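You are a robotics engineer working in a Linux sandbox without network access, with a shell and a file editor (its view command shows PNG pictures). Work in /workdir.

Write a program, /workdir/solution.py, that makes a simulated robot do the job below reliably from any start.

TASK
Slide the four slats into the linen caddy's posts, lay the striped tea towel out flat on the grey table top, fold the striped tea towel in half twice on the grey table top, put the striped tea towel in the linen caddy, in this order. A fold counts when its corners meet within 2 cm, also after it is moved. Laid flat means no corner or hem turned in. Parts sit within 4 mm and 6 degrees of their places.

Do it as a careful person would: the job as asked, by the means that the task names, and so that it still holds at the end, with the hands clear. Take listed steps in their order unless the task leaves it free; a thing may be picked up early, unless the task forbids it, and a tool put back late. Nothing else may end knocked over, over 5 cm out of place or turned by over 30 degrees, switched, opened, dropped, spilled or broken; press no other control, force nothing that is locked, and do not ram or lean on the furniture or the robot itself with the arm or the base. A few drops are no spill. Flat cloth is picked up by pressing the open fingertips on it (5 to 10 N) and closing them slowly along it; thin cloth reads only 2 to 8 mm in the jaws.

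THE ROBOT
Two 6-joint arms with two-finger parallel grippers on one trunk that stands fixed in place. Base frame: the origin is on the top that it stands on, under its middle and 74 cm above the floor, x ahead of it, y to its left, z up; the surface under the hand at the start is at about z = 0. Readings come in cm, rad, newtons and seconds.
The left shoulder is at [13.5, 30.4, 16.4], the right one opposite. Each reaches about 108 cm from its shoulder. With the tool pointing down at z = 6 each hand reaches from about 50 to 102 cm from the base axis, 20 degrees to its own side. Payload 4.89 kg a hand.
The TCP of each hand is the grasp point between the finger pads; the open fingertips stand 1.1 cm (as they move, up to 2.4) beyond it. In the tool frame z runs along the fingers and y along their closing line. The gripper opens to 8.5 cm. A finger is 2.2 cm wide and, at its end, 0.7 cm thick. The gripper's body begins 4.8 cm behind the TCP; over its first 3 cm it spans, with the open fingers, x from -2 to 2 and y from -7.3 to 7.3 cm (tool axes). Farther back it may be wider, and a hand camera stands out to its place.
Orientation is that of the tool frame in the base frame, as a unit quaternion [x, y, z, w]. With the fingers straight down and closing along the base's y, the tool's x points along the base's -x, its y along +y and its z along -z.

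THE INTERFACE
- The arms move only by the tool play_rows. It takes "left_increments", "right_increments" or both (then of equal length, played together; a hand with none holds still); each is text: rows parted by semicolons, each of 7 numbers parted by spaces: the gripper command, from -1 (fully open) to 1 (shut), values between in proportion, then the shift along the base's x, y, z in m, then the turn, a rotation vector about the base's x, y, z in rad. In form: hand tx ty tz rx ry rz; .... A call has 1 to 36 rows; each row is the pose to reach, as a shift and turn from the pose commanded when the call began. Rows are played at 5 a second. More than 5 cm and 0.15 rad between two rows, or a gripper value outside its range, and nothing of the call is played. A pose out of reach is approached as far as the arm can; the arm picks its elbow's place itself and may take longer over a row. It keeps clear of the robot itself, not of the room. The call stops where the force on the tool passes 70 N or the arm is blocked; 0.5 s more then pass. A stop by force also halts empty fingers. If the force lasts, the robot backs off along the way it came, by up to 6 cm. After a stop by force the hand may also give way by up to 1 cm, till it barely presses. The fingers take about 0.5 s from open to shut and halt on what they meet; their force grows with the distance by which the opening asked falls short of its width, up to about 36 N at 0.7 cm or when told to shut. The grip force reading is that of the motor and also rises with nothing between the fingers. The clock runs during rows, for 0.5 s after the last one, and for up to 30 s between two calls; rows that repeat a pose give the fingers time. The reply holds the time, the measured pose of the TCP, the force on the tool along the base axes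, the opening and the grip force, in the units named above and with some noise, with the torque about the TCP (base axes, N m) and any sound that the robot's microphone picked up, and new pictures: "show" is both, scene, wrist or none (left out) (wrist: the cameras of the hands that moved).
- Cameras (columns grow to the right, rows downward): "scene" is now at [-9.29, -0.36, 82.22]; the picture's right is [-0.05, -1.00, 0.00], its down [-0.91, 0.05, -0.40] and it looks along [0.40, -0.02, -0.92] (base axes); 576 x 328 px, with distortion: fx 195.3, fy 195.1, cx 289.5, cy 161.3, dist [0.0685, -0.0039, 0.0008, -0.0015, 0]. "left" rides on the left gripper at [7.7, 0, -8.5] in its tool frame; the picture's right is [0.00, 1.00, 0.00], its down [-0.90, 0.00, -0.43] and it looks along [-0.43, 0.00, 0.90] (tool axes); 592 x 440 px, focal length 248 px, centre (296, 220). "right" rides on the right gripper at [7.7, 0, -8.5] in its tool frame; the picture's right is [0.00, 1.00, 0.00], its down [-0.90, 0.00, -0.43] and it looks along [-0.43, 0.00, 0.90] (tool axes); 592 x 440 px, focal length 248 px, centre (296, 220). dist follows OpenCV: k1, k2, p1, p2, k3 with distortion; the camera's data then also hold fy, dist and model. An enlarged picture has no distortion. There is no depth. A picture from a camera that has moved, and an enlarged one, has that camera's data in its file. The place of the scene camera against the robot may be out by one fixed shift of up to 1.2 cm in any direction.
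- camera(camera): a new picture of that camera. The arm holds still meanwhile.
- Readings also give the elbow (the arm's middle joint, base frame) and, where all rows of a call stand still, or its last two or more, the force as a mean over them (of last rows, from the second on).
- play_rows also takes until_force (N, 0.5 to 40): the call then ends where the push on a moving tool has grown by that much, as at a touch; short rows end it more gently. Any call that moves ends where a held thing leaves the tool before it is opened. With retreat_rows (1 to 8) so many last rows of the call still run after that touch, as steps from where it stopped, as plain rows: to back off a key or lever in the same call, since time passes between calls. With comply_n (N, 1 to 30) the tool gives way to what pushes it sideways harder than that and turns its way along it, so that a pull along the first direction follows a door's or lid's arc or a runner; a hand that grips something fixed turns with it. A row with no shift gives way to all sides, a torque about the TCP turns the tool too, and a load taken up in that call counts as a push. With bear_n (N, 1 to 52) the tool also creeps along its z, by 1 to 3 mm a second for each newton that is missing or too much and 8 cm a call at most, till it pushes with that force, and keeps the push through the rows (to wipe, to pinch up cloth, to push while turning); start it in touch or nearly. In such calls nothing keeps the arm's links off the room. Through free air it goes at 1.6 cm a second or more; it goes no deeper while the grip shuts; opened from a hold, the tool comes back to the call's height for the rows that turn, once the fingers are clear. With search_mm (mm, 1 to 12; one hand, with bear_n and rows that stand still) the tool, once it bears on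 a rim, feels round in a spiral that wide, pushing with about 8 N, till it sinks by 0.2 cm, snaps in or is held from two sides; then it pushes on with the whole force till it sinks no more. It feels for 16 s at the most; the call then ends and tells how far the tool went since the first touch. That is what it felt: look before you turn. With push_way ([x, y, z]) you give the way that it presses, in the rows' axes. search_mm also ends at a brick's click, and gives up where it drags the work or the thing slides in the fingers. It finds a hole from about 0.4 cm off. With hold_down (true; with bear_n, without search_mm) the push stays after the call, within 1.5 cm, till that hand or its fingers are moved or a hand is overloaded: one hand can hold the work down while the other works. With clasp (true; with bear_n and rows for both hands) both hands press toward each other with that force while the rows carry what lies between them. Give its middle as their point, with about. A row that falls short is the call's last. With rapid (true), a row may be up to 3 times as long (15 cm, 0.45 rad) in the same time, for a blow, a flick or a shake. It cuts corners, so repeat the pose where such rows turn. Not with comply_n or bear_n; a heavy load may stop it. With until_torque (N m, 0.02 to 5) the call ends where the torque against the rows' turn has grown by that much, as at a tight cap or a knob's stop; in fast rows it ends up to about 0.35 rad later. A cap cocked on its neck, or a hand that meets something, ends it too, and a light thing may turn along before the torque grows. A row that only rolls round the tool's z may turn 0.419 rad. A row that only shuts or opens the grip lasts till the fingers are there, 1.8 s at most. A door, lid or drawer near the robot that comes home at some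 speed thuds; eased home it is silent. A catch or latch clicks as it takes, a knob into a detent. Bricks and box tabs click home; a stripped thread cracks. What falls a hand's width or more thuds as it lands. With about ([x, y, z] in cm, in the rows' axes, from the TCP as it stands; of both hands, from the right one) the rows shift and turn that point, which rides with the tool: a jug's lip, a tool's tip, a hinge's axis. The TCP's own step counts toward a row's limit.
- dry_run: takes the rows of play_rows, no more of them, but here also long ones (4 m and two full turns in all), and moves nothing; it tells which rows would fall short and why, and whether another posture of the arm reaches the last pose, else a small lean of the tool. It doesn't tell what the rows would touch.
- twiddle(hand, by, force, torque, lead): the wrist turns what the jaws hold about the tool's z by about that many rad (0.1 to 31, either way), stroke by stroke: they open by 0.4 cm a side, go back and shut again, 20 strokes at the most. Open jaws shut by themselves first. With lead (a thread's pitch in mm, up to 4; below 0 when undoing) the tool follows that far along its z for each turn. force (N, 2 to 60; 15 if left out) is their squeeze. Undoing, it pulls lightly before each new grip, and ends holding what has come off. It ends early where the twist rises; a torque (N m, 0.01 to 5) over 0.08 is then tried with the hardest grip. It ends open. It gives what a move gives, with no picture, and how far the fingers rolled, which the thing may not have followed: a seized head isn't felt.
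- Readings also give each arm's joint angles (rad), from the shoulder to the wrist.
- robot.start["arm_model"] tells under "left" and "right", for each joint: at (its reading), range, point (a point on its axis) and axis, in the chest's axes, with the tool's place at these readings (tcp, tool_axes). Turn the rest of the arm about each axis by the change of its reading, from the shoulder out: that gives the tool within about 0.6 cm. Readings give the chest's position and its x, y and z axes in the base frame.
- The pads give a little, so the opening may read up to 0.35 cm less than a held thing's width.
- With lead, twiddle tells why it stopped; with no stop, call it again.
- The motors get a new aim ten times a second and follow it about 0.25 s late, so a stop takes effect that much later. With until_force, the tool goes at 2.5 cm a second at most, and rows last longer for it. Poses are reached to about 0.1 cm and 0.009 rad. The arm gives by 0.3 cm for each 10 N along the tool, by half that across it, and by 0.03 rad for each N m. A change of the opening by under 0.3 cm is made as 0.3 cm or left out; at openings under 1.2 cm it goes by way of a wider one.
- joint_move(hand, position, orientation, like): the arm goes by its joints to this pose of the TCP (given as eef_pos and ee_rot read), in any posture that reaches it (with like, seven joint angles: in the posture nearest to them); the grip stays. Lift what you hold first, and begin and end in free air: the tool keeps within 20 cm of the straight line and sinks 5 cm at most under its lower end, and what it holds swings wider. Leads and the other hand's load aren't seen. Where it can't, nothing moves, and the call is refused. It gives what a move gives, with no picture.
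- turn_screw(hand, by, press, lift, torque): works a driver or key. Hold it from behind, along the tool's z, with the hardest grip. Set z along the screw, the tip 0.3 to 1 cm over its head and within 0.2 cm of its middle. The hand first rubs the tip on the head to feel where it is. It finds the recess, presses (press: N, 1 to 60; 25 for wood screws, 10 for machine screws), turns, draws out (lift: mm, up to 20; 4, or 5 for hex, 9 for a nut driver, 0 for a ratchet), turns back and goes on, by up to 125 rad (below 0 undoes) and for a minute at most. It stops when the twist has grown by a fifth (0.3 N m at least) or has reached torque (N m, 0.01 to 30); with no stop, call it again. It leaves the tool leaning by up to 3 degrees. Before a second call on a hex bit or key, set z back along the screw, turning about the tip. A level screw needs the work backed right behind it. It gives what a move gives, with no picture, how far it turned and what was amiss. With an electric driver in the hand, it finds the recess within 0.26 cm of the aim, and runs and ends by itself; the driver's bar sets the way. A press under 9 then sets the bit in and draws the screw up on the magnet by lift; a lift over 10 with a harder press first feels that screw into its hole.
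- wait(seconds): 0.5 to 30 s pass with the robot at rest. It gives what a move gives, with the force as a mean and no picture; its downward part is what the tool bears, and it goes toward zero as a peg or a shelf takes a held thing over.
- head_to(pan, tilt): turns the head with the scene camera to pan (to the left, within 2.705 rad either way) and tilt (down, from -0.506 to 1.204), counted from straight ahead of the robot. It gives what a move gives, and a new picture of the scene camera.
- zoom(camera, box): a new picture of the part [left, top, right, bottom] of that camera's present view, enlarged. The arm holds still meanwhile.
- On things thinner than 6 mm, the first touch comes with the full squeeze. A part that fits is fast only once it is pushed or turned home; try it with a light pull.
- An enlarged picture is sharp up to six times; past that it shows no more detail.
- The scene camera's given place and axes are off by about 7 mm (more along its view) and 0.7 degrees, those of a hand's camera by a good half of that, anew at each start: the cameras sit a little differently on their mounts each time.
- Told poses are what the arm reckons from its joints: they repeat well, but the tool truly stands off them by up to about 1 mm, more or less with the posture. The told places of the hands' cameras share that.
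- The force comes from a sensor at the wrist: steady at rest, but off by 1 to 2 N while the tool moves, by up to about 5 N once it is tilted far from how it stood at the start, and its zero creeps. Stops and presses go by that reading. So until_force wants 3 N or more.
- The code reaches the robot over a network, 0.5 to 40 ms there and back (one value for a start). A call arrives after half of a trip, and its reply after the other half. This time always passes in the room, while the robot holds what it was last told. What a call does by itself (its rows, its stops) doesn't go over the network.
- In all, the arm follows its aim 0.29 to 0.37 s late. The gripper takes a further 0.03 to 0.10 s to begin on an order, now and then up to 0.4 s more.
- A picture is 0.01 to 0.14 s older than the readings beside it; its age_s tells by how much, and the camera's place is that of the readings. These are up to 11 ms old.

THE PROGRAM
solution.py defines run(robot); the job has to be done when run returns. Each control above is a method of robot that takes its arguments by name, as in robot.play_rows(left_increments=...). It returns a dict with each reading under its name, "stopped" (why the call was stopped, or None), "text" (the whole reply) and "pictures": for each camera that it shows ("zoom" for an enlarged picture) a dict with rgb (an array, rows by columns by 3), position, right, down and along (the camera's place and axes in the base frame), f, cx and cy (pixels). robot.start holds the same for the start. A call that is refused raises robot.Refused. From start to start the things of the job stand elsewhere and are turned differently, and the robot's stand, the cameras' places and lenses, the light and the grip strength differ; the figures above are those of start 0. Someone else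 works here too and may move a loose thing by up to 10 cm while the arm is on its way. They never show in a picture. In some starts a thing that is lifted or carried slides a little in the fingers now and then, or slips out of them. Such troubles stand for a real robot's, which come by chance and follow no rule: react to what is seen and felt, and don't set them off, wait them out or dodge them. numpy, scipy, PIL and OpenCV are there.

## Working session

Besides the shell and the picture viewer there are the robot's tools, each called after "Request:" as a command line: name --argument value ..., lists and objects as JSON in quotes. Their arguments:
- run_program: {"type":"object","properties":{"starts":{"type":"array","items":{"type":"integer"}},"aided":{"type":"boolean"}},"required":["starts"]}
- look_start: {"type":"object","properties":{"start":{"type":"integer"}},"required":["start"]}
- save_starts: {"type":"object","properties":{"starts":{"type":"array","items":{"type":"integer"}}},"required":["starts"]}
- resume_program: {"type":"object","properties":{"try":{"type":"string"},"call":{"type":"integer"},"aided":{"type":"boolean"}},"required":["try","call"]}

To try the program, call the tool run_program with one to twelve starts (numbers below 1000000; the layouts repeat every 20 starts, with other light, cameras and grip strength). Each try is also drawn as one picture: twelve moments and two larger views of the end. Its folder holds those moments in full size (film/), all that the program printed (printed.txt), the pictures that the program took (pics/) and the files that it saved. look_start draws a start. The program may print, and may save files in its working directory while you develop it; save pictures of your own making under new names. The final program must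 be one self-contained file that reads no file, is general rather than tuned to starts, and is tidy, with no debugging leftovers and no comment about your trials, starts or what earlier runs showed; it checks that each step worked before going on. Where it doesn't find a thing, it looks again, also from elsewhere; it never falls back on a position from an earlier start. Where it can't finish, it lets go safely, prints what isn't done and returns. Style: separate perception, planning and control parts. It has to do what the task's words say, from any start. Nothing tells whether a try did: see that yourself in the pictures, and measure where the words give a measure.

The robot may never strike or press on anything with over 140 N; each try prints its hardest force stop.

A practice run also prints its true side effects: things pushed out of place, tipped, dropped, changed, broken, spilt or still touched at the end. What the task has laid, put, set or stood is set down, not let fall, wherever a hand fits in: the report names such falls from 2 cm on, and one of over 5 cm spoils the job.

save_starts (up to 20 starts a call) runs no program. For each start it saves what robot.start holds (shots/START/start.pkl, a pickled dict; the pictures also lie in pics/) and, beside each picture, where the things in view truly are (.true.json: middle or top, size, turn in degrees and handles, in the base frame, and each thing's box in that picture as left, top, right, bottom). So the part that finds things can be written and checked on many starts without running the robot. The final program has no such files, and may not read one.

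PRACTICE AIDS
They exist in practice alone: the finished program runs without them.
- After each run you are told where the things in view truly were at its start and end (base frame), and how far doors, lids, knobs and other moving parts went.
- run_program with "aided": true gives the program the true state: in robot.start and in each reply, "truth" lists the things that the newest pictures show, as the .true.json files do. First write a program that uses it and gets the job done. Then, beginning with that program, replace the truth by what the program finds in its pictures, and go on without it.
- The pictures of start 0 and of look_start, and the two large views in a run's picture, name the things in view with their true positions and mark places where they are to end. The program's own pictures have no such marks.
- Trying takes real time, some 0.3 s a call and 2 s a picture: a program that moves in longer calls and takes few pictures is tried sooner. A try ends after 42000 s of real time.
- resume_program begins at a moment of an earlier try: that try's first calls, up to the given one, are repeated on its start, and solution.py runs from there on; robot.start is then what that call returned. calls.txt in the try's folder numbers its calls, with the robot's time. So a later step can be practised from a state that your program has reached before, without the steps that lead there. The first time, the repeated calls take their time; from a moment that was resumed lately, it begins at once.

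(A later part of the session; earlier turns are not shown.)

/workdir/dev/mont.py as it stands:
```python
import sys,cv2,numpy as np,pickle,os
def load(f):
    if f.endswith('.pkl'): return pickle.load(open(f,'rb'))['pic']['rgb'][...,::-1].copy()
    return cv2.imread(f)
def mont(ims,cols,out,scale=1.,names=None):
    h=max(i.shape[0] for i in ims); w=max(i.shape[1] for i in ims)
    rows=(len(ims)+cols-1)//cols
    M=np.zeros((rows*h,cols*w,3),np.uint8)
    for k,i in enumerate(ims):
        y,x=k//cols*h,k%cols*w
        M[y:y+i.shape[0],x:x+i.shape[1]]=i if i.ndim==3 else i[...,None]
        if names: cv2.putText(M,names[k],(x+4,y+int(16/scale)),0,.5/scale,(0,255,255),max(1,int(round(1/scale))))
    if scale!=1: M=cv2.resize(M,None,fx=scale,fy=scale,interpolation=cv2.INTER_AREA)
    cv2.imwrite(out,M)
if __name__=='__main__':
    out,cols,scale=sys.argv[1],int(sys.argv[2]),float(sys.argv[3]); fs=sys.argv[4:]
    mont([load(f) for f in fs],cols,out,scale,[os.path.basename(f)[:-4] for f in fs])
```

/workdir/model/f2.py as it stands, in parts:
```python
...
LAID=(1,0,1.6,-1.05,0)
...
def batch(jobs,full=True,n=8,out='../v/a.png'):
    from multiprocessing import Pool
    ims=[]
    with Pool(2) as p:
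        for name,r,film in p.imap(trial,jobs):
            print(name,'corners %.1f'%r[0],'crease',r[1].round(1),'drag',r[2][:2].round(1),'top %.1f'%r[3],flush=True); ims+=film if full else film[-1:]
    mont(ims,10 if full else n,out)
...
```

```bash
cd /workdir/model && cat cloth.py && cat > s5.py <<'EOF'
from f2 import *
CUR=[(0.2,0,10,.6,0),(.5,2.3,17,0,0),(.68,6,13,-.6,0),(.8,7,8,-1,0),(.91,2.3,4.5,-1.05,0),(.97,0,3.2,-1.05,0),LAID]
if __name__=='__main__':
    batch([(f'k{k*1e5:.0f} f{f} mu{mu}',dict(k=k,flip=f,mu=mu,mut=1.),c,CUR) for k,mu in ((2e-5,2),(3e-5,2),(4.5e-5,1.5)) for f in (0,1,2) for c in (1,)],full=False,n=9)
EOF
time python3 s5.py
```

```text
"""My own rough model of the towel (generic MuJoCo flex + elasto-plastic hinges) to compare hand paths."""
import os; os.environ['OMP_NUM_THREADS']='1'; os.environ['OPENBLAS_NUM_THREADS']='1'
import numpy as np, mujoco, time, cv2
from scipy.spatial.transform import Rotation as R
NX,NY=15,22; W,L=30.8,46.0; DX,DY=W/(NX-1),L/(NY-1)
def tris(flip=False):
    T=[]
    for i in range(NX-1):
        for j in range(NY-1):
            a,b,c,d=i*NY+j,(i+1)*NY+j,(i+1)*NY+j+1,i*NY+j+1
            f=flip if flip in (0,1) else (i+j)%2
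            T+=[(a,b,d),(b,c,d)] if f else [(a,b,c),(a,c,d)]
    return np.array(T)
class Cloth:
    def __init__(s,k=4e-5,mu=0.7,mut=0.7,flip=0,dt=0.002,yld=0.87,kd=1.0):
        s.T=tris(flip); s.k=k; s.yld=yld
        P=np.array([[i*DX,j*DY,0.1] for i in range(NX) for j in range(NY)])/100; s.P0=P
        bodies=''.join(f'<body name="v{i}" pos="{p[0]} {p[1]} {p[2]}"><joint type="slide" axis="1 0 0"/><joint type="slide" axis="0 1 0"/><joint type="slide" axis="0 0 1"/><geom type="sphere" size="0.001" mass="1.25e-4" contype="0" conaffinity="1"/></body>' for i,p in enumerate(P))
        xml=f'''<mujoco><option timestep="{dt}" solver="CG" tolerance="1e-7" iterations="25" integrator="Euler" jacobian="sparse" cone="elliptic" impratio="3"/><size memory="100M"/>
        <worldbody><geom type="plane" size="1 1 .02" friction="{mut}" priority="1" solref="0.006 1" contype="1" conaffinity="0"/>{bodies}</worldbody>
        <deformable><flex name="c" dim="2" radius="0.001" body="{' '.join(f'v{i}' for i in range(len(P)))}" element="{' '.join(map(str,s.T.ravel()))}">
        <contact selfcollide="none" internal="false" contype="0" conaffinity="0"/></flex></deformable><equality><flex flex="c" solref="0.005 1"/></equality></mujoco>'''
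        s.mu=mu; s.n=0; G=np.array([(i,j) for i in range(NX) for j in range(NY)]); s.far=np.abs(G[:,None,None]-G[s.T][None]).max(-1).min(-1)>=2
        s.side=np.zeros(s.far.shape); s.slip=np.zeros(s.far.shape+(3,))
        s.m=mujoco.MjModel.from_xml_string(xml); s.d=mujoco.MjData(s.m); s.m.dof_damping[:]=2e-4
        E={}
        for t in s.T:
            for a in range(3): E.setdefault(tuple(sorted((t[a],t[(a+1)%3]))),[]).append(t[(a+2)%3])
        s.H=np.array([[*e,*o] for e,o in E.items() if len(o)==2]); s.rest=np.zeros(len(s.H)); s.last=None
        ln=np.linalg.norm(P[s.H[:,0]]-P[s.H[:,1]],axis=1); s.w=np.where(ln>0.028,kd,1.0)
        s.pin=np.zeros(0,int); s.idx=(s.H[:,:,None]*3+np.arange(3)).transpose(1,0,2).ravel()
    @property
    def X(s): return (s.P0+s.d.qpos.reshape(-1,3))*100
    def put(s,X): s.d.qpos[:]=(X/100-s.P0).ravel(); s.d.qvel[:]=0; s.last=None
    def bend(s):
        X=s.P0+s.d.qpos.reshape(-1,3); x0,x1,x2,x3=(X[s.H[:,i]] for i in range(4))
        e=x1-x0; le=np.linalg.norm(e,axis=1)[:,None]; eh=e/le; a=x2-x0; b=x3-x0
        ta=(a*eh).sum(1)[:,None]; tb=(b*eh).sum(1)[:,None]; n1=np.cross(eh,a); n2=np.cross(b,eh)
        h1=np.linalg.norm(n1,axis=1)[:,None]; h2=np.linalg.norm(n2,axis=1)[:,None]; n1/=h1; n2/=h2
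        th=np.arctan2((np.cross(n1,n2)*eh).sum(1),(n1*n2).sum(1))
        if s.last is not None: th=s.last+(th-s.last+np.pi)%(2*np.pi)-np.pi
        rate=0 if s.last is None else (th-s.last); s.last=th
        s.rest=np.clip(s.rest,th-s.yld,th+s.yld)
        M=(s.k*s.w*(th-s.rest+1.0*rate))[:,None]
        f2=M*n1/h1; f3=M*n2/h2; f1=-f2*ta/le-f3*tb/le; f0=-f1-f2-f3
        s.d.qfrc_applied[:]=np.bincount(s.idx,np.stack([f0,f1,f2,f3]).ravel(),len(s.d.qpos))
    def contact(s):
        X=s.P0+s.d.qpos.reshape(-1,3); V=s.d.qvel.reshape(-1,3); dt=s.m.opt.timestep
        if s.n%8==0:
            C=X[s.T].mean(1); near=((X**2).sum(1)[:,None]+(C**2).sum(1)-2*X@C.T<0.021**2)&s.far
            s.side[~near]=0; s.v,s.t=np.nonzero(near); s.tv=s.T[s.t]
        s.n+=1; v,t=s.v,s.t
        if not len(v): return
        A=X[s.T[:,0]]; e1=X[s.T[:,1]]-A; e2=X[s.T[:,2]]-A; n=np.cross(e1,e2); n/=np.linalg.norm(n,axis=1)[:,None]
        inv=np.linalg.inv(np.stack([e1,e2,n],2)); q=np.einsum('nij,nj->ni',inv[t],X[v]-A[t])
        inside=(q[:,0]>-.03)&(q[:,1]>-.03)&(q[:,0]+q[:,1]<1.03); sd=s.side[v,t]
        sd=np.where(~inside|(sd==0)|(np.abs(q[:,2])>0.006),np.sign(q[:,2]),sd); s.side[v,t]=sd
        on=inside&(sd*q[:,2]<0.002); s.slip[v[~on],t[~on]]=0
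        v,t,q,sd=v[on],t[on],q[on],sd[on]
        if not len(v): return
        b=np.c_[1-q[:,0]-q[:,1],q[:,:2]]; nn=n[t]*sd[:,None]; rel=V[v]-np.einsum('ni,nij->nj',b,V[s.T[t]]); vn=(rel*nn).sum(1)
        w=1/np.bincount(v)[v]
        N=np.maximum(w*(4.0*(0.002-sd*q[:,2])-0.006*vn),0); vt=rel-vn[:,None]*nn
        u=s.slip[v,t]+vt*dt; u-=(u*nn).sum(1)[:,None]*nn; f=w[:,None]*(2.0*u+0.004*vt); sc=np.minimum(1,s.mu*N/(np.linalg.norm(f,axis=1)+1e-12))[:,None]
        s.slip[v,t]=u*sc; F=N[:,None]*nn-f*sc; out=s.d.qfrc_applied.reshape(-1,3)
        np.add.at(out,v,F); np.add.at(out,s.T[t].ravel(),-(b[:,:,None]*F[:,None]).reshape(-1,3))
    def step(s,n=1,pose=None):
        for _ in range(n):
            s.bend(); s.contact()
            if pose is not None:
                tgt=(pose[0]+pose[1].apply(s.loc))/100-s.P0[s.pin]
                s.d.qvel.reshape(-1,3)[s.pin]=(tgt-s.d.qpos.reshape(-1,3)[s.pin])/s.m.opt.timestep*0.5
            mujoco.mj_step(s.m,s.d)
    def grip(s,pin,pose,loc=None):
        s.pin=np.array(pin); s.loc=pose[1].inv().apply(s.X[s.pin]-pose[0]) if loc is None else loc
        s.m.dof_armature.reshape(-1,3)[s.pin]=1.0; s.m.dof_M0[:]=s.m.dof_M0; s.fix()
    def fix(s):
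        s.m.dof_M0[:]=np.repeat(s.m.body_mass[1:],3)+s.m.dof_armature
    def release(s): s.m.dof_armature[:]=0; s.fix(); s.pin=np.zeros(0,int)
    def state(s): return s.d.qpos.copy(),s.rest.copy(),s.last.copy()
    def restore(s,st): s.release(); mujoco.mj_resetData(s.m,s.d); s.d.qpos[:]=st[0]; s.rest=st[1].copy(); s.last=st[2].copy(); s.side[:]=0; s.slip[:]=0; s.n=0
def strip(c):
    """hem at x=0, crease toward -x; right end at y=0, left end y=46"""
    X=np.zeros((NX,NY,3)); X[...,1]=np.arange(NY)*DY
    for i in range(8): X[i,:,0]=-i*DX; X[i,:,2]=0.1
    X[8,:,0]=X[7,:,0]+DX*np.cos(.8); X[8,:,2]=0.1+DX*np.sin(.8)
    X[9,:,2]=1.1; X[9,:,0]=X[8,:,0]+DX*0.964
    for i in range(10,NX): X[i,:,0]=X[i-1,:,0]+DX*(.94 if i==10 else 1); X[i,:,2]=0.35
    c.put(X.reshape(-1,3)); c.step(500)
def draw(c,view='top',s=7,size=(200,200),org=(-8,33)):
    X=c.X; im=np.full((size[1],size[0],3),60,np.uint8)
    A={'top':np.array([[0,-1,0],[-1,0,0],[0,0,1.]]),'end':R.from_euler('x',0).as_matrix()@np.array([[1,0,0],[0,0.35,-0.94],[0,0.94,0.35]]),'side':np.array([[0,-1,0],[-0.3,0,-0.95],[-0.95,0,0.3]])}[view]
    Q=(X-[org[0],org[1],0])@A.T; px=(Q[:,:2]*s+[size[0]/2,size[1]*(0.5 if view=='top' else 0.7)])
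    T=c.T; n=np.cross(X[T[:,1]]-X[T[:,0]],X[T[:,2]]-X[T[:,0]]); n/=np.linalg.norm(n,axis=1)[:,None]
    for t in np.argsort(Q[T,2].mean(1)):
        g=120+130*abs(n[t]@np.array([.3,.3,.9])); i,j=T[t].min()//NY,(T[t]%NY).min()
        col=(g*.3,g*.6,g) if i in(1,12) else (g,g,g) if j>=10 else (g,g*.9,g*.8)
        cv2.fillConvexPoly(im,np.round(px[T[t]]*8).astype(np.int32),col,cv2.LINE_AA,3)
    return im
if __name__=='__main__':
    for k in (1e-5,2e-5,4e-5,8e-5,1.6e-4):
        c=Cloth(k=k); t=time.time(); strip(c); X=c.X.reshape(NX,NY,3); print(k,time.time()-t,c.d.ncon,X[:,10,[0,2]].round(1).tolist())
k2 f0 mu2 corners 1.6 crease [-0.3 -1.3  0.5] drag [0.3 0.4] top 2.1
k2 f1 mu2 corners 4.4 crease [ 0.7 -1.5  1.2] drag [0.  0.5] top 4.2
k2 f2 mu2 corners 1.5 crease [ 11.  -11.7   0.5] drag [-0.1  0.4] top 4.1
k3 f0 mu2 corners 1.7 crease [-0.2 -1.4  1.6] drag [0.1 0.5] top 2.0
k3 f1 mu2 corners 1.6 crease [ 0.1 -1.4  1.1] drag [0.1 0.5] top 2.0
k3 f2 mu2 corners 1.5 crease [ 11.  -11.7   0.5] drag [-0.   0.4] top 3.9
k4 f0 mu1.5 corners 1.7 crease [ 0.2 -1.   1.6] drag [0.1 0.4] top 2.2
k4 f1 mu1.5 corners 1.5 crease [ 0.2 -1.1  1.1] drag [0.1 0.4] top 2.2
k4 f2 mu1.5 corners 1.2 crease [ 10.9 -11.6   0.5] drag [-0.   0.3] top 4.0
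real	0m53.027s
user	1m34.589s
sys	0m0.218s
```

View /workdir/v/a.png

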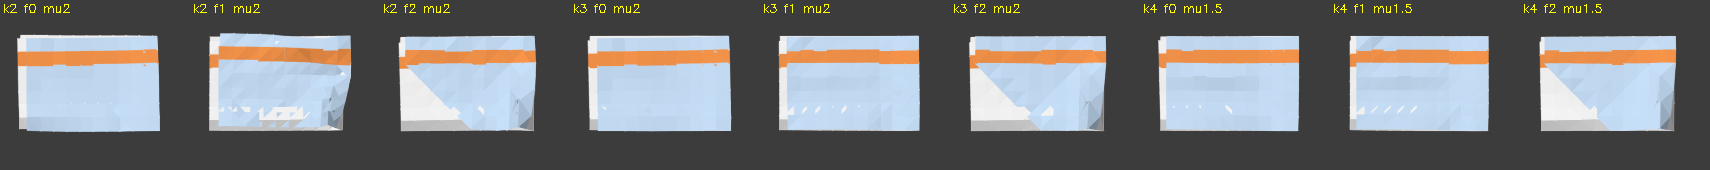

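```bash
cd /workdir && wc -l src/* && cat src/74_towel.py
```

```text
   55 src/00_head.py
  107 src/10_geometry.py
   63 src/20_view.py
  306 src/30_rigid.py
  256 src/40_cloth.py
   92 src/50_poses.py
   82 src/52_slat_plans.py
  227 src/54_towel_plans.py
  147 src/60_control.py
  157 src/70_survey.py
  195 src/72_slats.py
  348 src/74_towel.py
   21 src/90_run.py
 2056 total


# ======================================================================================
# The job: the towel
# ======================================================================================

class ClothHands:
    """The ways in which the hands take hold of cloth, move it and let it go."""

    def __init__(self, arms):
        self.arms = arms

    def holds(self, hand):
        return self.arms.widths[hand] == 0.0 and 0.1 < self.arms.opening(hand) < 2.0

    def check(self, hands):
        if not all(map(self.holds, hands)):
            raise Setback("the towel is not in the fingers")

    def touch(self, hand):
        free = self.arms.force(hand)[2]
        for _ in range(3):
            self.arms.push(hand, -3.0 * UP, 4.0)
            if self.arms.force(hand)[2] > free + 0.9:
                return

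    def gather(self, hands, widths, anchor, press=0.2):
        """Press the open fingertips on the cloth through these openings; the finger on the anchor's side stays put."""
        arms = self.arms
        for hand in hands:
            self.touch(hand)
        shifts = [(tip_reach(width) - tip_reach(widths[0]) - press + 0.02 * (k % 2)) * UP + (widths[0] - width) / 2 * anchor
                  for k, width in enumerate(widths)]
        arms.follow({hand: [arms.aims[hand].shifted(shift) for shift in shifts] for hand in hands}, dict.fromkeys(hands, widths))
        arms.shift(hands, 2.0 * UP)

    def close(self, hands, width, anchor=0.0):
        """Take up the cloth between the open fingers; tells whether they hold it."""
        self.gather(hands, np.r_[np.arange(width, 2.6, -0.45), 2.1, 1.4, 0.0], anchor)
        return all(map(self.holds, hands))

    def pinch(self, poses, width=PINCH_OPENING, anchor=0.0, height=CLEAR_HEIGHT):
        self.arms.travel({hand: pose.shifted(1.5 * UP) for hand, pose in poses.items()}, height, width=width)
        return self.close(poses, width, anchor)

    def carry(self, *stances, step=2.5):
        self.arms.lead(*stances, step=step)
        self.check(stances[0].poses())

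    def pull(self):
        """The force with which the towel draws the two hands together."""
        return (self.arms.force(RIGHT)[1] - self.arms.force(LEFT)[1]) / 2

    def tighten(self, step):
        """Draw the hands apart until the cloth between them is taut; returns their span."""
        self.arms.rest()
        slack, rail = self.pull(), Rail.of(self.arms.aims)
        while self.pull() < slack + 1.3:
            if rail.span > np.hypot(TOWEL_LONG, TOWEL_SHORT):
                raise Setback("the towel doesn't come taut between the hands")
            rail = replace(rail, span=rail.span + step)
            self.carry(rail)
        return rail.span

    def shake(self, hands):
        swings = 4.8 * np.sin(np.arange(1, 13) * np.pi / 2)
        self.arms.follow({hand: [self.arms.aims[hand].shifted([swing, 0.0, 0.0]) for swing in swings] for hand in hands})
        self.arms.rest(1.5)
        self.check(hands)

    def stroke_off(self, width, length, height):
        """Open both hands, and stroke the cloth that was in them flat toward the robot."""
        self.arms.grip(HANDS, width)
        low = replace(Rail.of(self.arms.aims), z=height + tip_reach(width) - FINGERTIP)
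        self.arms.lead(low, replace(low, x=low.x - length), replace(low, x=low.x - length, z=4.0), step=1.5)

    def slide(self, start, goal):
        """Draw the cloth over the table under the right hand's open fingertips."""
        arms = self.arms
        arms.travel({RIGHT: start.shifted(1.5 * UP)}, width=SLIDING_OPENING)
        self.touch(RIGHT)
        goal = goal.shifted((arms.aims[RIGHT].place[2] - goal.place[2]) * UP)
        stopped = arms.follow(straight_paths(arms.aims, {RIGHT: goal}, 2.0), bear_n=4.0)
        arms.aims[RIGHT] = arms.pose(RIGHT)
        if stopped:
            raise Setback(stopped)

    def scoop(self, x, edge):
        """Take what stands out over the table's right edge by its faces, lifting it from below."""
        arms, holds = self.arms, scoop_holds(x, edge)
        arms.travel(Hold(x, edge - 8.0, 11.0, 0.75).poses(), width=SCOOP_OPENINGS[0])
        try:
            arms.lead(replace(holds[0], y=edge - 4.0), holds[0], step=3.5)
            arms.follow({RIGHT: [hold.poses()[RIGHT] for hold in holds]}, {RIGHT: SCOOP_OPENINGS})
            arms.grip([RIGHT], 0.0)
            self.check([RIGHT])
        except Setback:
            self.leave_edge(holds[-1])
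            raise
        return holds[-1]

    def leave_edge(self, hold):
        self.arms.grip([RIGHT], SCOOP_OPENINGS[0])
        self.arms.lead(replace(hold, y=hold.y - 5.0), Hold(hold.x, hold.y - 7.5, 11.0, 0.75), step=3.5)

    def bend_up(self, x, edge):
        """Bend up the corners of a hem that lies at this x and stands out over the table's right edge."""
        bent, eased_off = bending_holds(self.scoop(x - 0.8, edge))
        try:
            self.arms.lead(bent, eased_off, step=3.0)
        finally:
            self.leave_edge(eased_off)

    def press(self):
        self.touch(RIGHT)
        self.arms.move({RIGHT: raised(self.arms.aims[RIGHT], CLEAR_HEIGHT)})

    def smooth(self, corner, inward, yaw, height):
        """Stroke the right hand's closed fingertips out toward a corner, and press it down."""
        start, end = (tip_pose(corner + inside * inward, height, yaw) for inside in (5.0, 1.0))
        self.arms.travel({RIGHT: start}, width=0.5)
        self.arms.move({RIGHT: end}, step=1.5)
        self.press()

    def pat(self, place, yaw):
        """Press a bulge of the cloth down."""
        self.arms.travel({RIGHT: tip_pose(place, 5.0, yaw)}, width=1.5)
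        self.press()


class TowelFolder:
    """Spreads the towel, folds it twice and lays it in the caddy."""

    def __init__(self, arms, cameras, watch):
        self.arms, self.cameras, self.watch = arms, cameras, watch
        self.hands = ClothHands(arms)
        self.room = None
        self.turnovers = self.failures = 0
        self.last_attempt = False
        self.flaws = []

    def put_away(self, attempts=4):
        """Do it all, from the start again where a step fails; returns what is amiss after the last attempt."""
        turns = iter(range(attempts - 1, -1, -1))

        def attempt():
            self.last_attempt = next(turns) == 0
            strip = self.fold_lengthwise(self.spread())
            self.insist(strip.lies_folded(1, 1.6), "the first fold has not come out even")
            pack = self.fold_across(strip)
            self.insist(pack.lies_folded(2, 2.0) and self.stripes_show(RIGHT, pack, 1.0), "the second fold has not come out even")
            pack = self.stow(pack)
            self.insist(pack and pack.lies_folded(2, 4.5) and self.stripes_show(LEFT, pack, CADDY_FLOOR + 1.0),
                        "the towel has not come to lie folded in the caddy")
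            return True

        keep_trying(attempt, self.let_go, attempts, "the towel can't be folded and stowed")
        return self.flaws

    def insist(self, done, flaw):
        """A flaw is a setback, but the last attempt is carried through in spite of it."""
        if not done:
            if not self.last_attempt:
                raise Setback(flaw)
            self.flaws.append(flaw)

    def stripes_show(self, hand, pack, height):
        corners = np.array([at_height(corner, height) for corner in np.roll(pack.oblong(), -np.argmax(pack.size()), axis=0)])
        return stripes_run_through(self.cameras.look(hand, corners), corners)

    def glance(self, hand):
        """The towel as this hand sees it on the table; the other hand stays put if it holds the towel."""
        caddy = self.watch.caddy
        x = min(self.room.far - 27.0, 43.0) if self.room else caddy.pose.place[0] - 5.0
        y = caddy.pose.place[1]
        pose = viewpoint([x, y - (41.0 if hand == RIGHT else 19.0), 0.0], 0.0, 0.13, 54.0)
        idle = {other: OUT_OF_THE_WAY[other] for other in HANDS if not self.hands.holds(other)}
        self.arms.travel(idle | {hand: pose}, width=FULL_OPENING)
        self.arms.rest()
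        view = self.cameras.look(hand, block((47.0, y - 46.0), (30.0, 42.0), 0.0))
        self.room = replace(self.room, caddy=caddy) if self.room else find_room(view, caddy)
        return self.room and Towel.on_table(view, self.room)

    def look(self, hands=(RIGHT, LEFT)):
        towel = next(filter(None, map(self.glance, hands)), None)
        if towel is None:
            raise Setback("the towel is not to be seen")
        return towel

    def look_into_caddy(self):
        return Towel.in_caddy(self.watch.measure(), self.watch.caddy)

    def fetch(self):
        """The towel on the table; if it is in the caddy, it is taken out first."""
        towel = self.glance(RIGHT)
        if towel is None:
            stowed = self.look_into_caddy()
            if stowed:
                self.take_out(stowed)
        return towel or self.look()

    def spread(self):
        return keep_trying(self.flatten, self.let_go, 24, "the towel doesn't come to lie flat")

    def flatten(self):
        """Bring the towel one step nearer to lying flat; returns it once it does, with its corners ready to be taken."""
        towel = self.fetch()
        flat = towel.lies_flat() and can_fold(towel, self.room)
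        if flat and self.corners_stand(towel.hem(NEAR)):
            return towel
        ends = None if self.failures or self.turnovers >= 3 else hem_ends(towel, self.room)
        self.turnovers = self.turnovers + 1 if ends and not flat else 0
        self.failures += 1
        if ends:
            self.take_hem(ends)
        else:
            self.take_up(towel, self.failures - 1)
        self.lay_out()
        self.failures = 0
        return None

    def corners_stand(self, hem):
        """Whether the rim stands up a little at both of these corners, so that the jaws will get it by its faces."""
        rail, views = replace(hem_rail(hem, PINCH_ASIDE, 0.5), z=5.0), {hand: [] for hand in HANDS}
        for ahead in (9.0, 0.0):
            self.arms.travel(replace(rail, x=rail.x + ahead).poses(), height=7.0, width=PINCH_OPENING)
            self.arms.rest()
            for hand in HANDS:
                views[hand].append(self.cameras.look(hand, block(hem[hand].place + 2.5 * hem[hand].inward, (4.5, 4.5), 2.0)))
        return all(rim_height(views[hand], hem[hand]) > 0.75 for hand in HANDS)

    def take_hem(self, ends):
        self.hands.pinch({hand: corner_pinch(hand, ends[hand]) for hand in HANDS}, CORNER_OPENING)
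        for hand in HANDS:
            if not self.hands.holds(hand):
                self.take_corner(hand, ends[hand])

    def take_corner(self, hand, corner):
        if not any(self.hands.pinch({hand: corner_pinch(hand, corner, deeper)}, CORNER_OPENING) for deeper in (0.0, 1.2)):
            raise Setback("the fingers don't get hold of the towel")

    def take_up(self, towel, rank):
        """Draw the towel out by one corner, the best one or one of lower rank, so that the other hand finds a second."""
        choices = first_holds(towel, self.room)
        if not choices:
            raise Setback("the towel is out of reach")
        holder, corner = choices[rank % len(choices)]
        self.watch.stand_back()
        self.take_corner(holder, corner)
        self.trail(holder)
        corner = second_hold(self.look([OTHER[holder]]), self.room, OTHER[holder], self.arms.aims[holder].place)
        if corner is None:
            raise Setback("no second corner is within reach")
        self.take_corner(OTHER[holder], corner)

    def trail(self, hand):
        """Let the towel hang from one hand and draw it out along the table."""
        arms, room = self.arms, self.room
        start, end = np.array([44.0, room.left - 6.0]), np.array([44.0, max(room.right + 4.0, room.left - 60.0)])
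        while not within_reach(hand, at_height(end, 2 * CLEAR_HEIGHT)):
            end[1] += 1.0
        while reach_to_spare(hand, at_height(start, 58.0)) < 0.0 and start[0] > 25.0:
            start[0] -= 1.0
        arms.travel({OTHER[hand]: FAR_ASIDE[OTHER[hand]]})
        arms.move({hand: raised(arms.aims[hand], 22.0)}, {hand: tip_pose(start, 55.0, np.pi / 2)})
        self.hands.shake([hand])
        arms.move({hand: tip_pose(end, 0.6, np.pi / 2)}, step=3.5)

    def lay_out(self):
        """Stretch the towel between the hands and draw it over the far edge onto the table."""
        arms, hands = self.arms, self.hands
        aloft = replace(hanging_rail(self.room, Rail.of(arms.aims).span - 1.0, 36.0), x=48.0, lean=0.0)
        arms.move({hand: raised(arms.aims[hand], 18.0) for hand in HANDS}, aloft.poses(), step=3.5)
        span = hands.tighten(0.8)
        hands.carry(replace(aloft, span=span - 0.8))
        hands.shake(HANDS)
        beyond = hanging_rail(self.room, span - 0.4, 31.0)
        hands.carry(beyond, step=3.0)
        arms.rest()
        hands.carry(replace(beyond, x=beyond.x - 2.0, z=18.0), spreading_rail(self.room, beyond.span))
        hands.stroke_off(PINCH_OPENING, 5.0, 0.4)

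    def fold_lengthwise(self, towel):
        """Take the near hem by its raised corners and lay it on the far one."""
        arms, hands, near = self.arms, self.hands, towel.hem(NEAR)
        hands.pinch(hem_rail(near, PINCH_ASIDE, 0.5).poses(), anchor=at_height(near[LEFT].edge), height=0.0)
        hands.check(HANDS)
        *arch, laid = folding_rails(Rail.of(arms.aims), towel.hem(FAR))
        hands.carry(*arch, laid, step=2.0)
        arms.grip(HANDS, 1.6)
        arms.lead(replace(laid, x=laid.x + 4.0, lean=-0.15), replace(laid, x=laid.x + 4.0, z=6.0, lean=0.0), step=1.2)
        return self.look()

    def fold_across(self, strip):
        """Slide the strip's right end over the table's edge, take it there and turn it over onto the left end."""
        arms, hands, edge = self.arms, self.hands, self.room.right
        overhang = 2.0 + np.clip(strip.size()[FAR] - TOWEL_LONG, 0.4, 1.4)
        hands.slide(*edge_slide(strip, FAR_RIGHT, 5.3, (strip.oblong()[FAR_LEFT][0], edge - overhang)))
        corners = self.look().oblong()
        if abs(corners[FAR_LEFT][1] - (edge - overhang + strip.size()[FAR])) > 2.0:
            raise Setback("the towel has not slid along with the fingers")
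        hands.bend_up(corners[FAR_RIGHT][0], edge)
        hold = hands.scoop(corners[FAR_RIGHT][0] - TURNOVER_ASIDE, edge)
        depth = hold.y - (edge - overhang)
        laid = Hold(corners[FAR_LEFT][0] - TURNOVER_ASIDE, corners[FAR_LEFT][1] - depth - 0.1, 1.6, -1.05)
        hands.carry(*turnover_holds(hold, laid), step=2.2)
        arms.lead(replace(laid, z=laid.z + 0.6), width=1.4)
        arms.lead(replace(laid, y=laid.y + depth + 2.0, z=laid.z + 0.6), step=1.0)
        arms.lead(replace(laid, y=laid.y + depth + 3.0, z=10.0, tilt=-0.5), step=4.0)
        hands.smooth(corners[FAR_LEFT], unit([-1.0, -1.0]), -np.pi / 4, 1.2)
        hands.pat(corners[NEAR_LEFT] + [1.8, 2.0 - TOWEL_LONG / 2], -np.pi / 4)
        return self.look([RIGHT])

    def stow(self, pack):
        """Turn the folded towel round, take its open end and draw it over the caddy's far wall onto the floor."""
        arms, hands, edge = self.arms, self.hands, self.room.right
        corner = (self.room.far - 26.0, edge - 2.8)
        hands.slide(*edge_slide(pack, FAR_LEFT, 7.0, corner))
        self.watch.measure()
        self.watch.stand_back()
        hold = hands.scoop(corner[0] + STOW_ASIDE, edge)
        hands.carry(Hold(hold.x, edge + 5.0, 10.0, 0.6), Hold(hold.x, edge + 14.0, 29.0))
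        caddy, across = self.watch.caddy, TOWEL_SHORT / 4 - STOW_ASIDE
        hands.carry(caddy_hold(caddy, 16.0, -across / 2, 29.0, 0.4), step=3.0)
        hands.carry(caddy_hold(caddy, 15.0, -across / 2, 16.0, 0.4), caddy_hold(caddy, 3.0, across / 2 + 1.5, 8.0, 0.5), step=2.0)
        hands.carry(caddy_hold(caddy, -4.0, across + 1.5, 5.2, 0.5), caddy_hold(caddy, -8.0, across, 3.4, 0.4), step=1.8)
        arms.grip([RIGHT], 1.8)
        arms.lead(caddy_hold(caddy, -10.0, across, 6.0, 0.4), caddy_hold(caddy, -10.0, across, 11.0), step=1.5)
        spot = caddy_hold(caddy, -10.0, TOWEL_SHORT / 4, 0.0)
        hands.smooth(np.array([spot.x, spot.y]), direction(spot.yaw + np.pi / 4), spot.yaw, CADDY_FLOOR + 1.2)
        return self.look_into_caddy()

    def take_out(self, towel):
        """Lift the towel out of the caddy and draw it out along the table."""
        self.watch.stand_back()
        self.hands.pinch({RIGHT: floor_pinch(towel, self.watch.caddy)}, CORNER_OPENING)
        self.hands.check([RIGHT])
        self.trail(RIGHT)
        self.let_go()

    def let_go(self):
        """After a setback: lay down what is still held, and open both hands."""
        arms, holds = self.arms, self.hands.holds
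        for hand in sorted(HANDS, key=lambda each: holds(each) * arms.opening(each)):
            if holds(hand) and not holds(OTHER[hand]) and arms.aims[hand].place[2] > FINGERTIP + 3.0:
                self.trail(hand)
            arms.grip([hand], PINCH_OPENING)
            arms.travel({hand: OUT_OF_THE_WAY[hand]})
```

```bash
cd /workdir && cat src/54_towel_plans.py && cat src/90_run.py && cat build.sh && cat dev/y12.py dev/common.py
```

```text
# ======================================================================================
# Planning: the towel
# ======================================================================================

PINCH_OPENING = 3.6
PINCH_ASIDE = 2.2
PINCH_RADIUS = 31.0
CORNER_OPENING = 4.9
TURNOVER_ASIDE = 2.4
STOW_ASIDE = 2.9
HANDS_APART = 17.0
CADDY_BERTH = 4.0
SLIDING_OPENING = 7.5
SCOOP_TILT = 1.3
SCOOP_OPENINGS = (6.0, 4.8, 3.6, 2.4)


def tips_at(point, turn):
    """The pose, turned so from fingers down, that has the closed fingertips at this point."""
    return Pose(np.array(point, float), turn * FINGERS_DOWN).nudged([0.0, 0.0, -FINGERTIP, 0.0, 0.0, 0.0])


def tip_pose(place, height, yaw):
    """Fingers down, with their tips so high over this place."""
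    return tips_at(at_height(place, height), spin(yaw))


@dataclass(frozen=True)
class Rail:
    """A stance of both hands: side by side round a point at their tips' height, with their cameras outside.

    The lean tells how far the fingers point ahead instead of down.
    """
    x: float
    y: float
    z: float
    span: float
    turn: float = 0.0
    lean: float = 0.0

    @staticmethod
    def of(poses):
        left, right = (poses[hand].outward(FINGERTIP * UP) for hand in HANDS)
        lean = np.arcsin(poses[LEFT].turn.apply(UP)[0])
        return Rail(*(left + right) / 2, distance(left, right), wrap(heading(left - right) - np.pi / 2), lean)

    def poses(self):
        half = at_height(self.span / 2 * left_of(direction(self.turn)))
        return {hand: tips_at((self.x, self.y, self.z) + SIDE[hand] * half,
                              Rotation.from_euler("YZ", [-self.lean, self.turn - SIDE[hand] * np.pi / 2]))
                for hand in HANDS}

    def within_reach(self):
        wrist = self.poses()[LEFT].outward(-TOOL_LENGTH * UP)
        return reach_to_spare(LEFT, wrist - TOOL_LENGTH * UP) > 0.5


@dataclass(frozen=True)
class Hold:
    """A stance of the right hand: the place of its tips, and how far the fingers point left instead of down."""
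    x: float
    y: float
    z: float
    tilt: float = 0.0
    yaw: float = 0.0
    bank: float = 0.0

    @staticmethod
    def of(poses):
        yaw, bank, tilt = (poses[RIGHT].turn * FINGERS_DOWN.inv()).as_euler("ZYX")
        return Hold(*poses[RIGHT].outward(FINGERTIP * UP), tilt, yaw, bank)

    def poses(self):
        return {RIGHT: tips_at((self.x, self.y, self.z), Rotation.from_euler("ZYX", [self.yaw, self.bank, self.tilt]))}


def blend(first, last, part):
    return type(first)(*(1 - part) * np.array(astuple(first)) + part * np.array(astuple(last)))


def stance_paths(stances, step):
    """Paths from stance to stance, going at most so many cm in a row."""
    stages = []
    for first, last in zip(stances, stances[1:]):
        rough = [blend(first, last, part).poses() for part in np.linspace(0.0, 1.0, 7)]
        stride = max(max(distance(a[hand].place, b[hand].place), 32 * (a[hand].turn * b[hand].turn.inv()).magnitude())
                     for a, b in zip(rough, rough[1:]) for hand in a)
        stages += [blend(first, last, part).poses() for part in eased(6 * stride / step)]
    return {hand: [stage[hand] for stage in stages] for hand in stages[0]}


def corner_pinch(hand, corner, deeper=0.0):
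    """A true corner is taken by its hem, with the outer fingertip down on the table; any other from both sides."""
    place, yaw, lean = corner.place + 2.0 * corner.inward, heading(corner.inward), np.zeros(2)
    if corner.is_true:
        across = corner.handedness * left_of(corner.hem)
        place, yaw = corner.place + PINCH_ASIDE * corner.hem + (CORNER_OPENING / 2 - 0.6) * across, heading(corner.hem)
        lean = 0.05 * left_of(-across)
    twist = wrist_angle(hand, place, yaw)
    yaw += np.clip(twist, 0.1 - WRIST_RANGE, WRIST_RANGE - 0.1) - twist
    return tips_at(at_height(place + deeper * corner.inward), Rotation.from_rotvec(at_height(lean)) * spin(yaw))


def is_free(hand, pose, width, room):
    """Whether the fingers can be set down on the table in this pose."""
    fingers = pose.outward(finger_skin(width))
    return (distance(pose.place[:2], ARM_BASE[hand]) > PINCH_RADIUS - 1.0 and within_reach(hand, pose.place + 8.0 * UP)
            and pose.place[0] < room.far - 0.5 and pose.place[1] > room.right + 0.5
            and min(wall.gap(fingers) for wall in [room.caddy, *slots(room.caddy)]) > 0.2)


def can_pinch(hand, corner, room):
    return is_free(hand, corner_pinch(hand, corner), CORNER_OPENING, room)


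def hem_rail(hem, aside, depth):
    """The stance over a hem's corners, so far from its ends and so far inside it."""
    left, right = (hem[hand].place + aside * hem[hand].hem + depth * hem[hand].edge for hand in HANDS)
    return Rail(*(left + right) / 2, 0.0, distance(left, right), heading(left - right) - np.pi / 2)


def can_fold(towel, room):
    return all(can_pinch(hand, corner, room) for side in (FAR, NEAR) for hand, corner in towel.hem(side).items())


def leads_to(corner, place):
    """Whether this is a true corner whose hem may well end at that place."""
    way = place[:2] - corner.place
    return corner.is_true and corner.hem @ unit(way) > 0.8 and -8.0 < np.linalg.norm(way) - TOWEL_LONG < 1.5


def hem_ends(towel, room):
    """The two ends of a hem, one for each hand. By its far hem the towel is turned over, which bares tucked corners."""
    pairs = [{LEFT: left, RIGHT: right} for left, right in itertools.permutations(towel.corners, 2)
             if left.place[1] > right.place[1] and (leads_to(left, right.place) or leads_to(right, left.place))
             and towel.hem_shows(left.place, right.place)
             and can_pinch(LEFT, left, room) and can_pinch(RIGHT, right, room)]
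    clear = [pair for pair in pairs if pair[LEFT].is_true and pair[RIGHT].is_true and not towel.lies_open()]
    return max(clear or pairs, key=lambda pair: pair[LEFT].place[0], default=None)


def first_holds(towel, room):
    """The hands and corners by which the towel can be taken up, best first. An open towel has its sides swapped."""
    swap = towel.lies_open()
    choices = [(hand, corner) for hand in HANDS for corner in towel.corners if can_pinch(hand, corner, room)]
    return sorted(choices, reverse=True, key=lambda choice: (
        choice[0] == RIGHT, choice[1].score + choice[1].freedom + swap * choice[1].place[1] / TOWEL_LONG))


def second_hold(towel, room, hand, held):
    """The corner for the free hand: the other end of the held hem, or else the farthest one."""
    choices = [corner for corner in towel.corners
               if SIDE[hand] * (corner.place[1] - held[1]) > HANDS_APART and can_pinch(hand, corner, room)]
    return max(choices, default=None,
               key=lambda corner: (leads_to(corner, held), distance(corner.place, held[:2]) + 8.0 * corner.is_true))


def hanging_rail(room, span, height):
    """Where the towel hangs free beyond the table's far edge; the hands lean out as far as that needs."""
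    rail = Rail(room.far + 3.0, room.left - CADDY_BERTH - max(span + 2 * PINCH_ASIDE, TOWEL_LONG) / 2, height, span)
    while rail.lean < 0.55 and not rail.within_reach():
        rail = replace(rail, lean=rail.lean + 0.05)
    return rail


def spreading_rail(room, span):
    """Where the held hem is laid, so that the towel lies on the table and the right hand can pinch it again."""
    rail = replace(hanging_rail(room, span, 0.5), x=room.far - TOWEL_SHORT + 0.3, lean=0.0)
    if span > TOWEL_LONG:
        rail = replace(rail, x=min(rail.x + 4.0, 37.0))
    while (distance(rail.poses()[RIGHT].place[:2], ARM_BASE[RIGHT]) < PINCH_RADIUS + 2.8
           and rail.y - span / 2 > room.right + 5.0 and rail.y + span / 2 > -23.0):
        rail = replace(rail, y=rail.y - 0.5)
    return rail


def folding_rails(held, far_hem):
    """The arch on which the near hem is laid on the far one; fingers that lean back leave its corners flat."""
    laid = replace(hem_rail(far_hem, PINCH_ASIDE, 2.15), z=1.6, span=held.span, lean=-0.25)
    return [replace(blend(held, laid, part), z=height) for part, height in ((0.2, 7.0), (0.5, 11.5), (0.8, 8.0))] + [laid]


def edge_slide(towel, corner, inside, goal):
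    """The poses between which two fingertips, so far inside one end, slide the towel until that end points
    to the right and has this corner at the goal."""
    corners = towel.oblong()
    ends = 0.42 * corners[[NEAR_RIGHT, NEAR_LEFT]] + 0.58 * corners[[FAR_RIGHT, FAR_LEFT]]
    along = unit(ends[1] - ends[0])
    side = 1.0 if corner == FAR_RIGHT else -1.0
    start = tip_pose(ends[int(side < 0)] + side * inside * along, 0.0, heading(along))
    turned = tip_pose(start.place, 0.0, side * np.pi / 2)
    return start, turned.shifted(at_height(goal) - turned.outward(start.inward(at_height(corners[corner]))))


def scoop_holds(x, edge):
    """The stances in which the closing lower fingertip rises close beside the table's right edge."""
    return [Hold(x, edge - 0.35 + 0.7 * part, 0.3 - 0.55 * part, SCOOP_TILT)
            for part in np.linspace(1.0, 0.0, len(SCOOP_OPENINGS))]


def bending_holds(hold):
    """The stances in which the held hem band is bent up well, and then about as far as it stays by itself."""
    return [replace(hold, x=hold.x - 1.55 * (1 - np.cos(angle)), z=hold.z + 1.55 * np.sin(angle), bank=-angle)
            for angle in (1.15, 0.35)]


def turnover_holds(hold, laid):
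    """The arch over which the strip's end is turned. It comes down from the near side, which draws the free side flat."""
    arch = [(0.2, 0.0, 10.0, 0.6), (0.5, 2.3, 17.0, 0.0), (0.68, 6.0, 13.0, -0.6), (0.8, 7.0, 8.0, -1.0),
            (0.91, 2.3, 4.5, -1.05), (0.97, 0.0, 3.2, -1.05)]
    return [replace(blend(hold, laid, part), x=blend(hold, laid, part).x - nearer, z=height, tilt=tilt)
            for part, nearer, height, tilt in arch] + [laid]


def caddy_hold(caddy, along, across, height, tilt=0.0):
    """A stance over the caddy in which the fingers lean toward its far wall."""
    yaw = wrap(caddy.pose.yaw, np.pi)
    return Hold(*caddy.pose.place + spin(yaw).apply([along, across, height]), tilt, yaw - np.pi / 2)


def floor_pinch(towel, caddy):
    """A pinch on a towel in the caddy, as far from its outline as the walls allow."""
    place = TOWEL_MAP.places(ndimage.maximum_position(ndimage.distance_transform_edt(towel.cells)))
    place = caddy.pose.outward(np.clip(caddy.pose.inward(at_height(place)), -7.5, 7.5))
    return tip_pose(place, CADDY_FLOOR + 1.0, wrap(caddy.pose.yaw, np.pi) + np.pi / 2)


# ======================================================================================
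# The job: from start to end
# ======================================================================================

def run(robot):
    arms = Arms(robot)
    cameras = Cameras(robot, arms)
    watch = CaddyWatch(arms, cameras)
    to_do = ["sliding in the slats", "laying out, folding and stowing the towel"]
    try:
        keep_trying(watch.get_bearings, watch.stand_back, 3, "the caddy can't be located")
        SlatFitter(arms, cameras, watch).fit_all()
        to_do.pop(0)
        flaws = TowelFolder(arms, cameras, watch).put_away()
        print(f"Not done properly: {'; '.join(flaws)}." if flaws else "Done: the folded towel lies in the finished caddy.")
    except Setback as setback:
        print(f"Not done: {'; '.join(to_do)} ({setback}).")
    with suppress(Setback):
        watch.stand_back()
#!/bin/bash
# usage: build.sh [experiment]   (no argument: the final program)
cd /workdir
if [ -z "$1" ]; then cat src/*.py > solution.py; else cat src/*.py dev/harness.py dev/common.py dev/$1.py > solution.py; fi
python3 -m py_compile solution.py && wc -l solution.py
mkdir -p /tmp/099_start1 && cd /tmp/099_start1 && python3 -c "import runpy; runpy.run_path('/workdir/solution.py')['run']; print('loads')"
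T0 = time.time()
class TooSlow(Exception): pass
def minutes(): return (time.time() - T0) / 60
_rim = rim_height
def rim_height(views, corner):
    c = true_corners(SPY[0]); z = c[np.argmin(np.linalg.norm(c[:, :2] - corner.place, axis=1)), 2]; h = _rim(views, corner)
    log('RIMH', z, round(h, 2))
    return h
trace(None, 'stripes_run_through'); trace(Towel, 'lies_folded')
def staged(name, tag):
    f = getattr(TowelFolder, name)
    def traced(self, *a):
        if name == 'spread': log('TEST', dict(pat=seed() % 3 > 0))
        t = f(self, *a)
        if name == 'stow' and t: describe(t, 'caddy')
        stage(tag); return t
    setattr(TowelFolder, name, traced)
for a in (('spread', 'flat'), ('fold_lengthwise', 'fold1'), ('fold_across', 'fold2'), ('stow', 'stowed')): staged(*a)
_pat = ClothHands.pat
def pat(self, *a):
    if seed() % 3 > 0:
        self.arms.rest(); log('TEST prepat [0 0 0]'); SPY[1].look(RIGHT, SPY[1].arms.pose(RIGHT).outward(block((-1, 0), (8, 7), 0.1) + [0, 0, 3])); _pat(self, *a)
ClothHands.pat = pat
_print = print
def print(*a): log('SETBACK', *a); _print(*a)
def go(robot):
    arms, cams, watch, f = begin(robot)
    keep_trying(watch.get_bearings, watch.stand_back, 3, "the caddy can't be located")
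    for h in HANDS: log('CORR', h, *cams.corrections[h])
    fitter = SlatFitter(arms, cams, watch); fitter.fit_all(); log('CADDY', *watch.caddy.pose.place, watch.caddy.pose.yaw); stage('slats')
    fetch = f.fetch
    def timed(*a):
        if minutes() > 55: raise TooSlow()
        return fetch(*a)
    f.fetch = timed
    try: _print('flaws', f.put_away())
    except TooSlow: _print('cut off')
    watch.stand_back()
SHOW_TOWEL = True
N = int(os.path.basename(os.getcwd())[:3])
trace(None, 'find_room', 'hem_ends', 'first_holds', 'second_hold', 'overhang_in'); trace(ClothHands, 'tighten', 'pinch')
def describe(t, tag):
    log('TOWEL', tag, 'area %.2f' % (t.area / TOWEL_LONG / TOWEL_SHORT), 'size', t.size(), 'uneven %.1f' % t.unevenness(), 'oblong', t.oblong().round(1).tolist(), [(c.place.round(1).tolist(), round(float(c.score), 2)) for c in t.corners if c.score > 0.3]); return t
_look = TowelFolder.glance
def overview(self, *a):
    t = _look(self, *a); return t and describe(t, '')
def look(self, *a): return overview(self, *a)
TowelFolder.glance = look
def true_corners(robot):
    return np.array([t['own_corners'] for t in robot.truth if 'own_corners' in t][0])
def true_overhang(view, room, x):
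    c = true_corners(SPY[0]); c = c[(c[:, 1] < room.right + 2) & (c[:, 2] < 4)]
    if not len(c): return 2.8
    o = np.sign(room.right - c[:, 1]) * np.hypot(room.right - c[:, 1], 1.1 * np.minimum(c[:, 2] - 0.1, 0))
    log('TEST overhang', o); return o.mean()
def peek(tag=''):
    s = SPY[0]; p = np.array(s.last['right_eef_pos']); log('TEST', tag, Hold.of({RIGHT: Pose(p, Rotation.from_quat(s.last['right_ee_rot']))}).poses()[RIGHT].outward(FINGERTIP * UP), s.last['right_opening'])
    SPY[1].look('scene', np.r_[block(p - [3, 0, 0], (15, 18), 0), [p + [0, 0, 5]]])
SPY = []
def run(robot):
    try: go(robot)
    except Setback as e: print('FAILED', e)
def begin(robot):
    robot = prepared(robot); SPY.append(robot); arms = Arms(robot); cams = Cameras(robot, arms); watch = CaddyWatch(arms, cams)
    SPY.append(cams)
    return arms, cams, watch, TowelFolder(arms, cams, watch)
def stage(name): log('STAGE', name, SPY[0].n)
def resumed(robot, src):
    import re
    arms, cams, watch, f = begin(robot)
    for l in open('/workdir/runs/%s_start%d/log.txt' % (src, seed())):
        w = l.split()
        if l.startswith('CORR'): cams.corrections[w[1]] = np.array(w[2:], float)
        if l.startswith('CADDY'): watch.caddy = caddy_body(Pose(np.array(w[1:4], float), spin(float(w[4])))); watch.filled = {0, 1, 2, 3}
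        m = re.search(r'find_room Room\(([-\d.]+), ([-\d.]+)', l)
        if m: f.room = Room(float(m.group(1)), float(m.group(2)), watch.caddy)
    for h in HANDS: log('CORR', h, *cams.corrections[h])
    log('CADDY', *watch.caddy.pose.place, watch.caddy.pose.yaw); log('find_room', brief(f.room))
    return arms, cams, watch, f
def peek(tag=''):
    s = SPY[0]; p = np.array(s.last['right_eef_pos']); tip = Pose(p, Rotation.from_quat(s.last['right_ee_rot'])).outward(FINGERTIP * UP); log('TEST', tag, tip, s.last['right_opening'])
    if tag in ('hanging', 'wall', 'in'): SPY[1].look('scene', np.r_[block(p, (15, 18), 0), [p + [0, 0, 5]]])
    else: SPY[1].look(RIGHT, SPY[1].arms.pose(RIGHT).outward(block((-1, 0), (8, 7), 0.1) + [0, 0, 3]))
```

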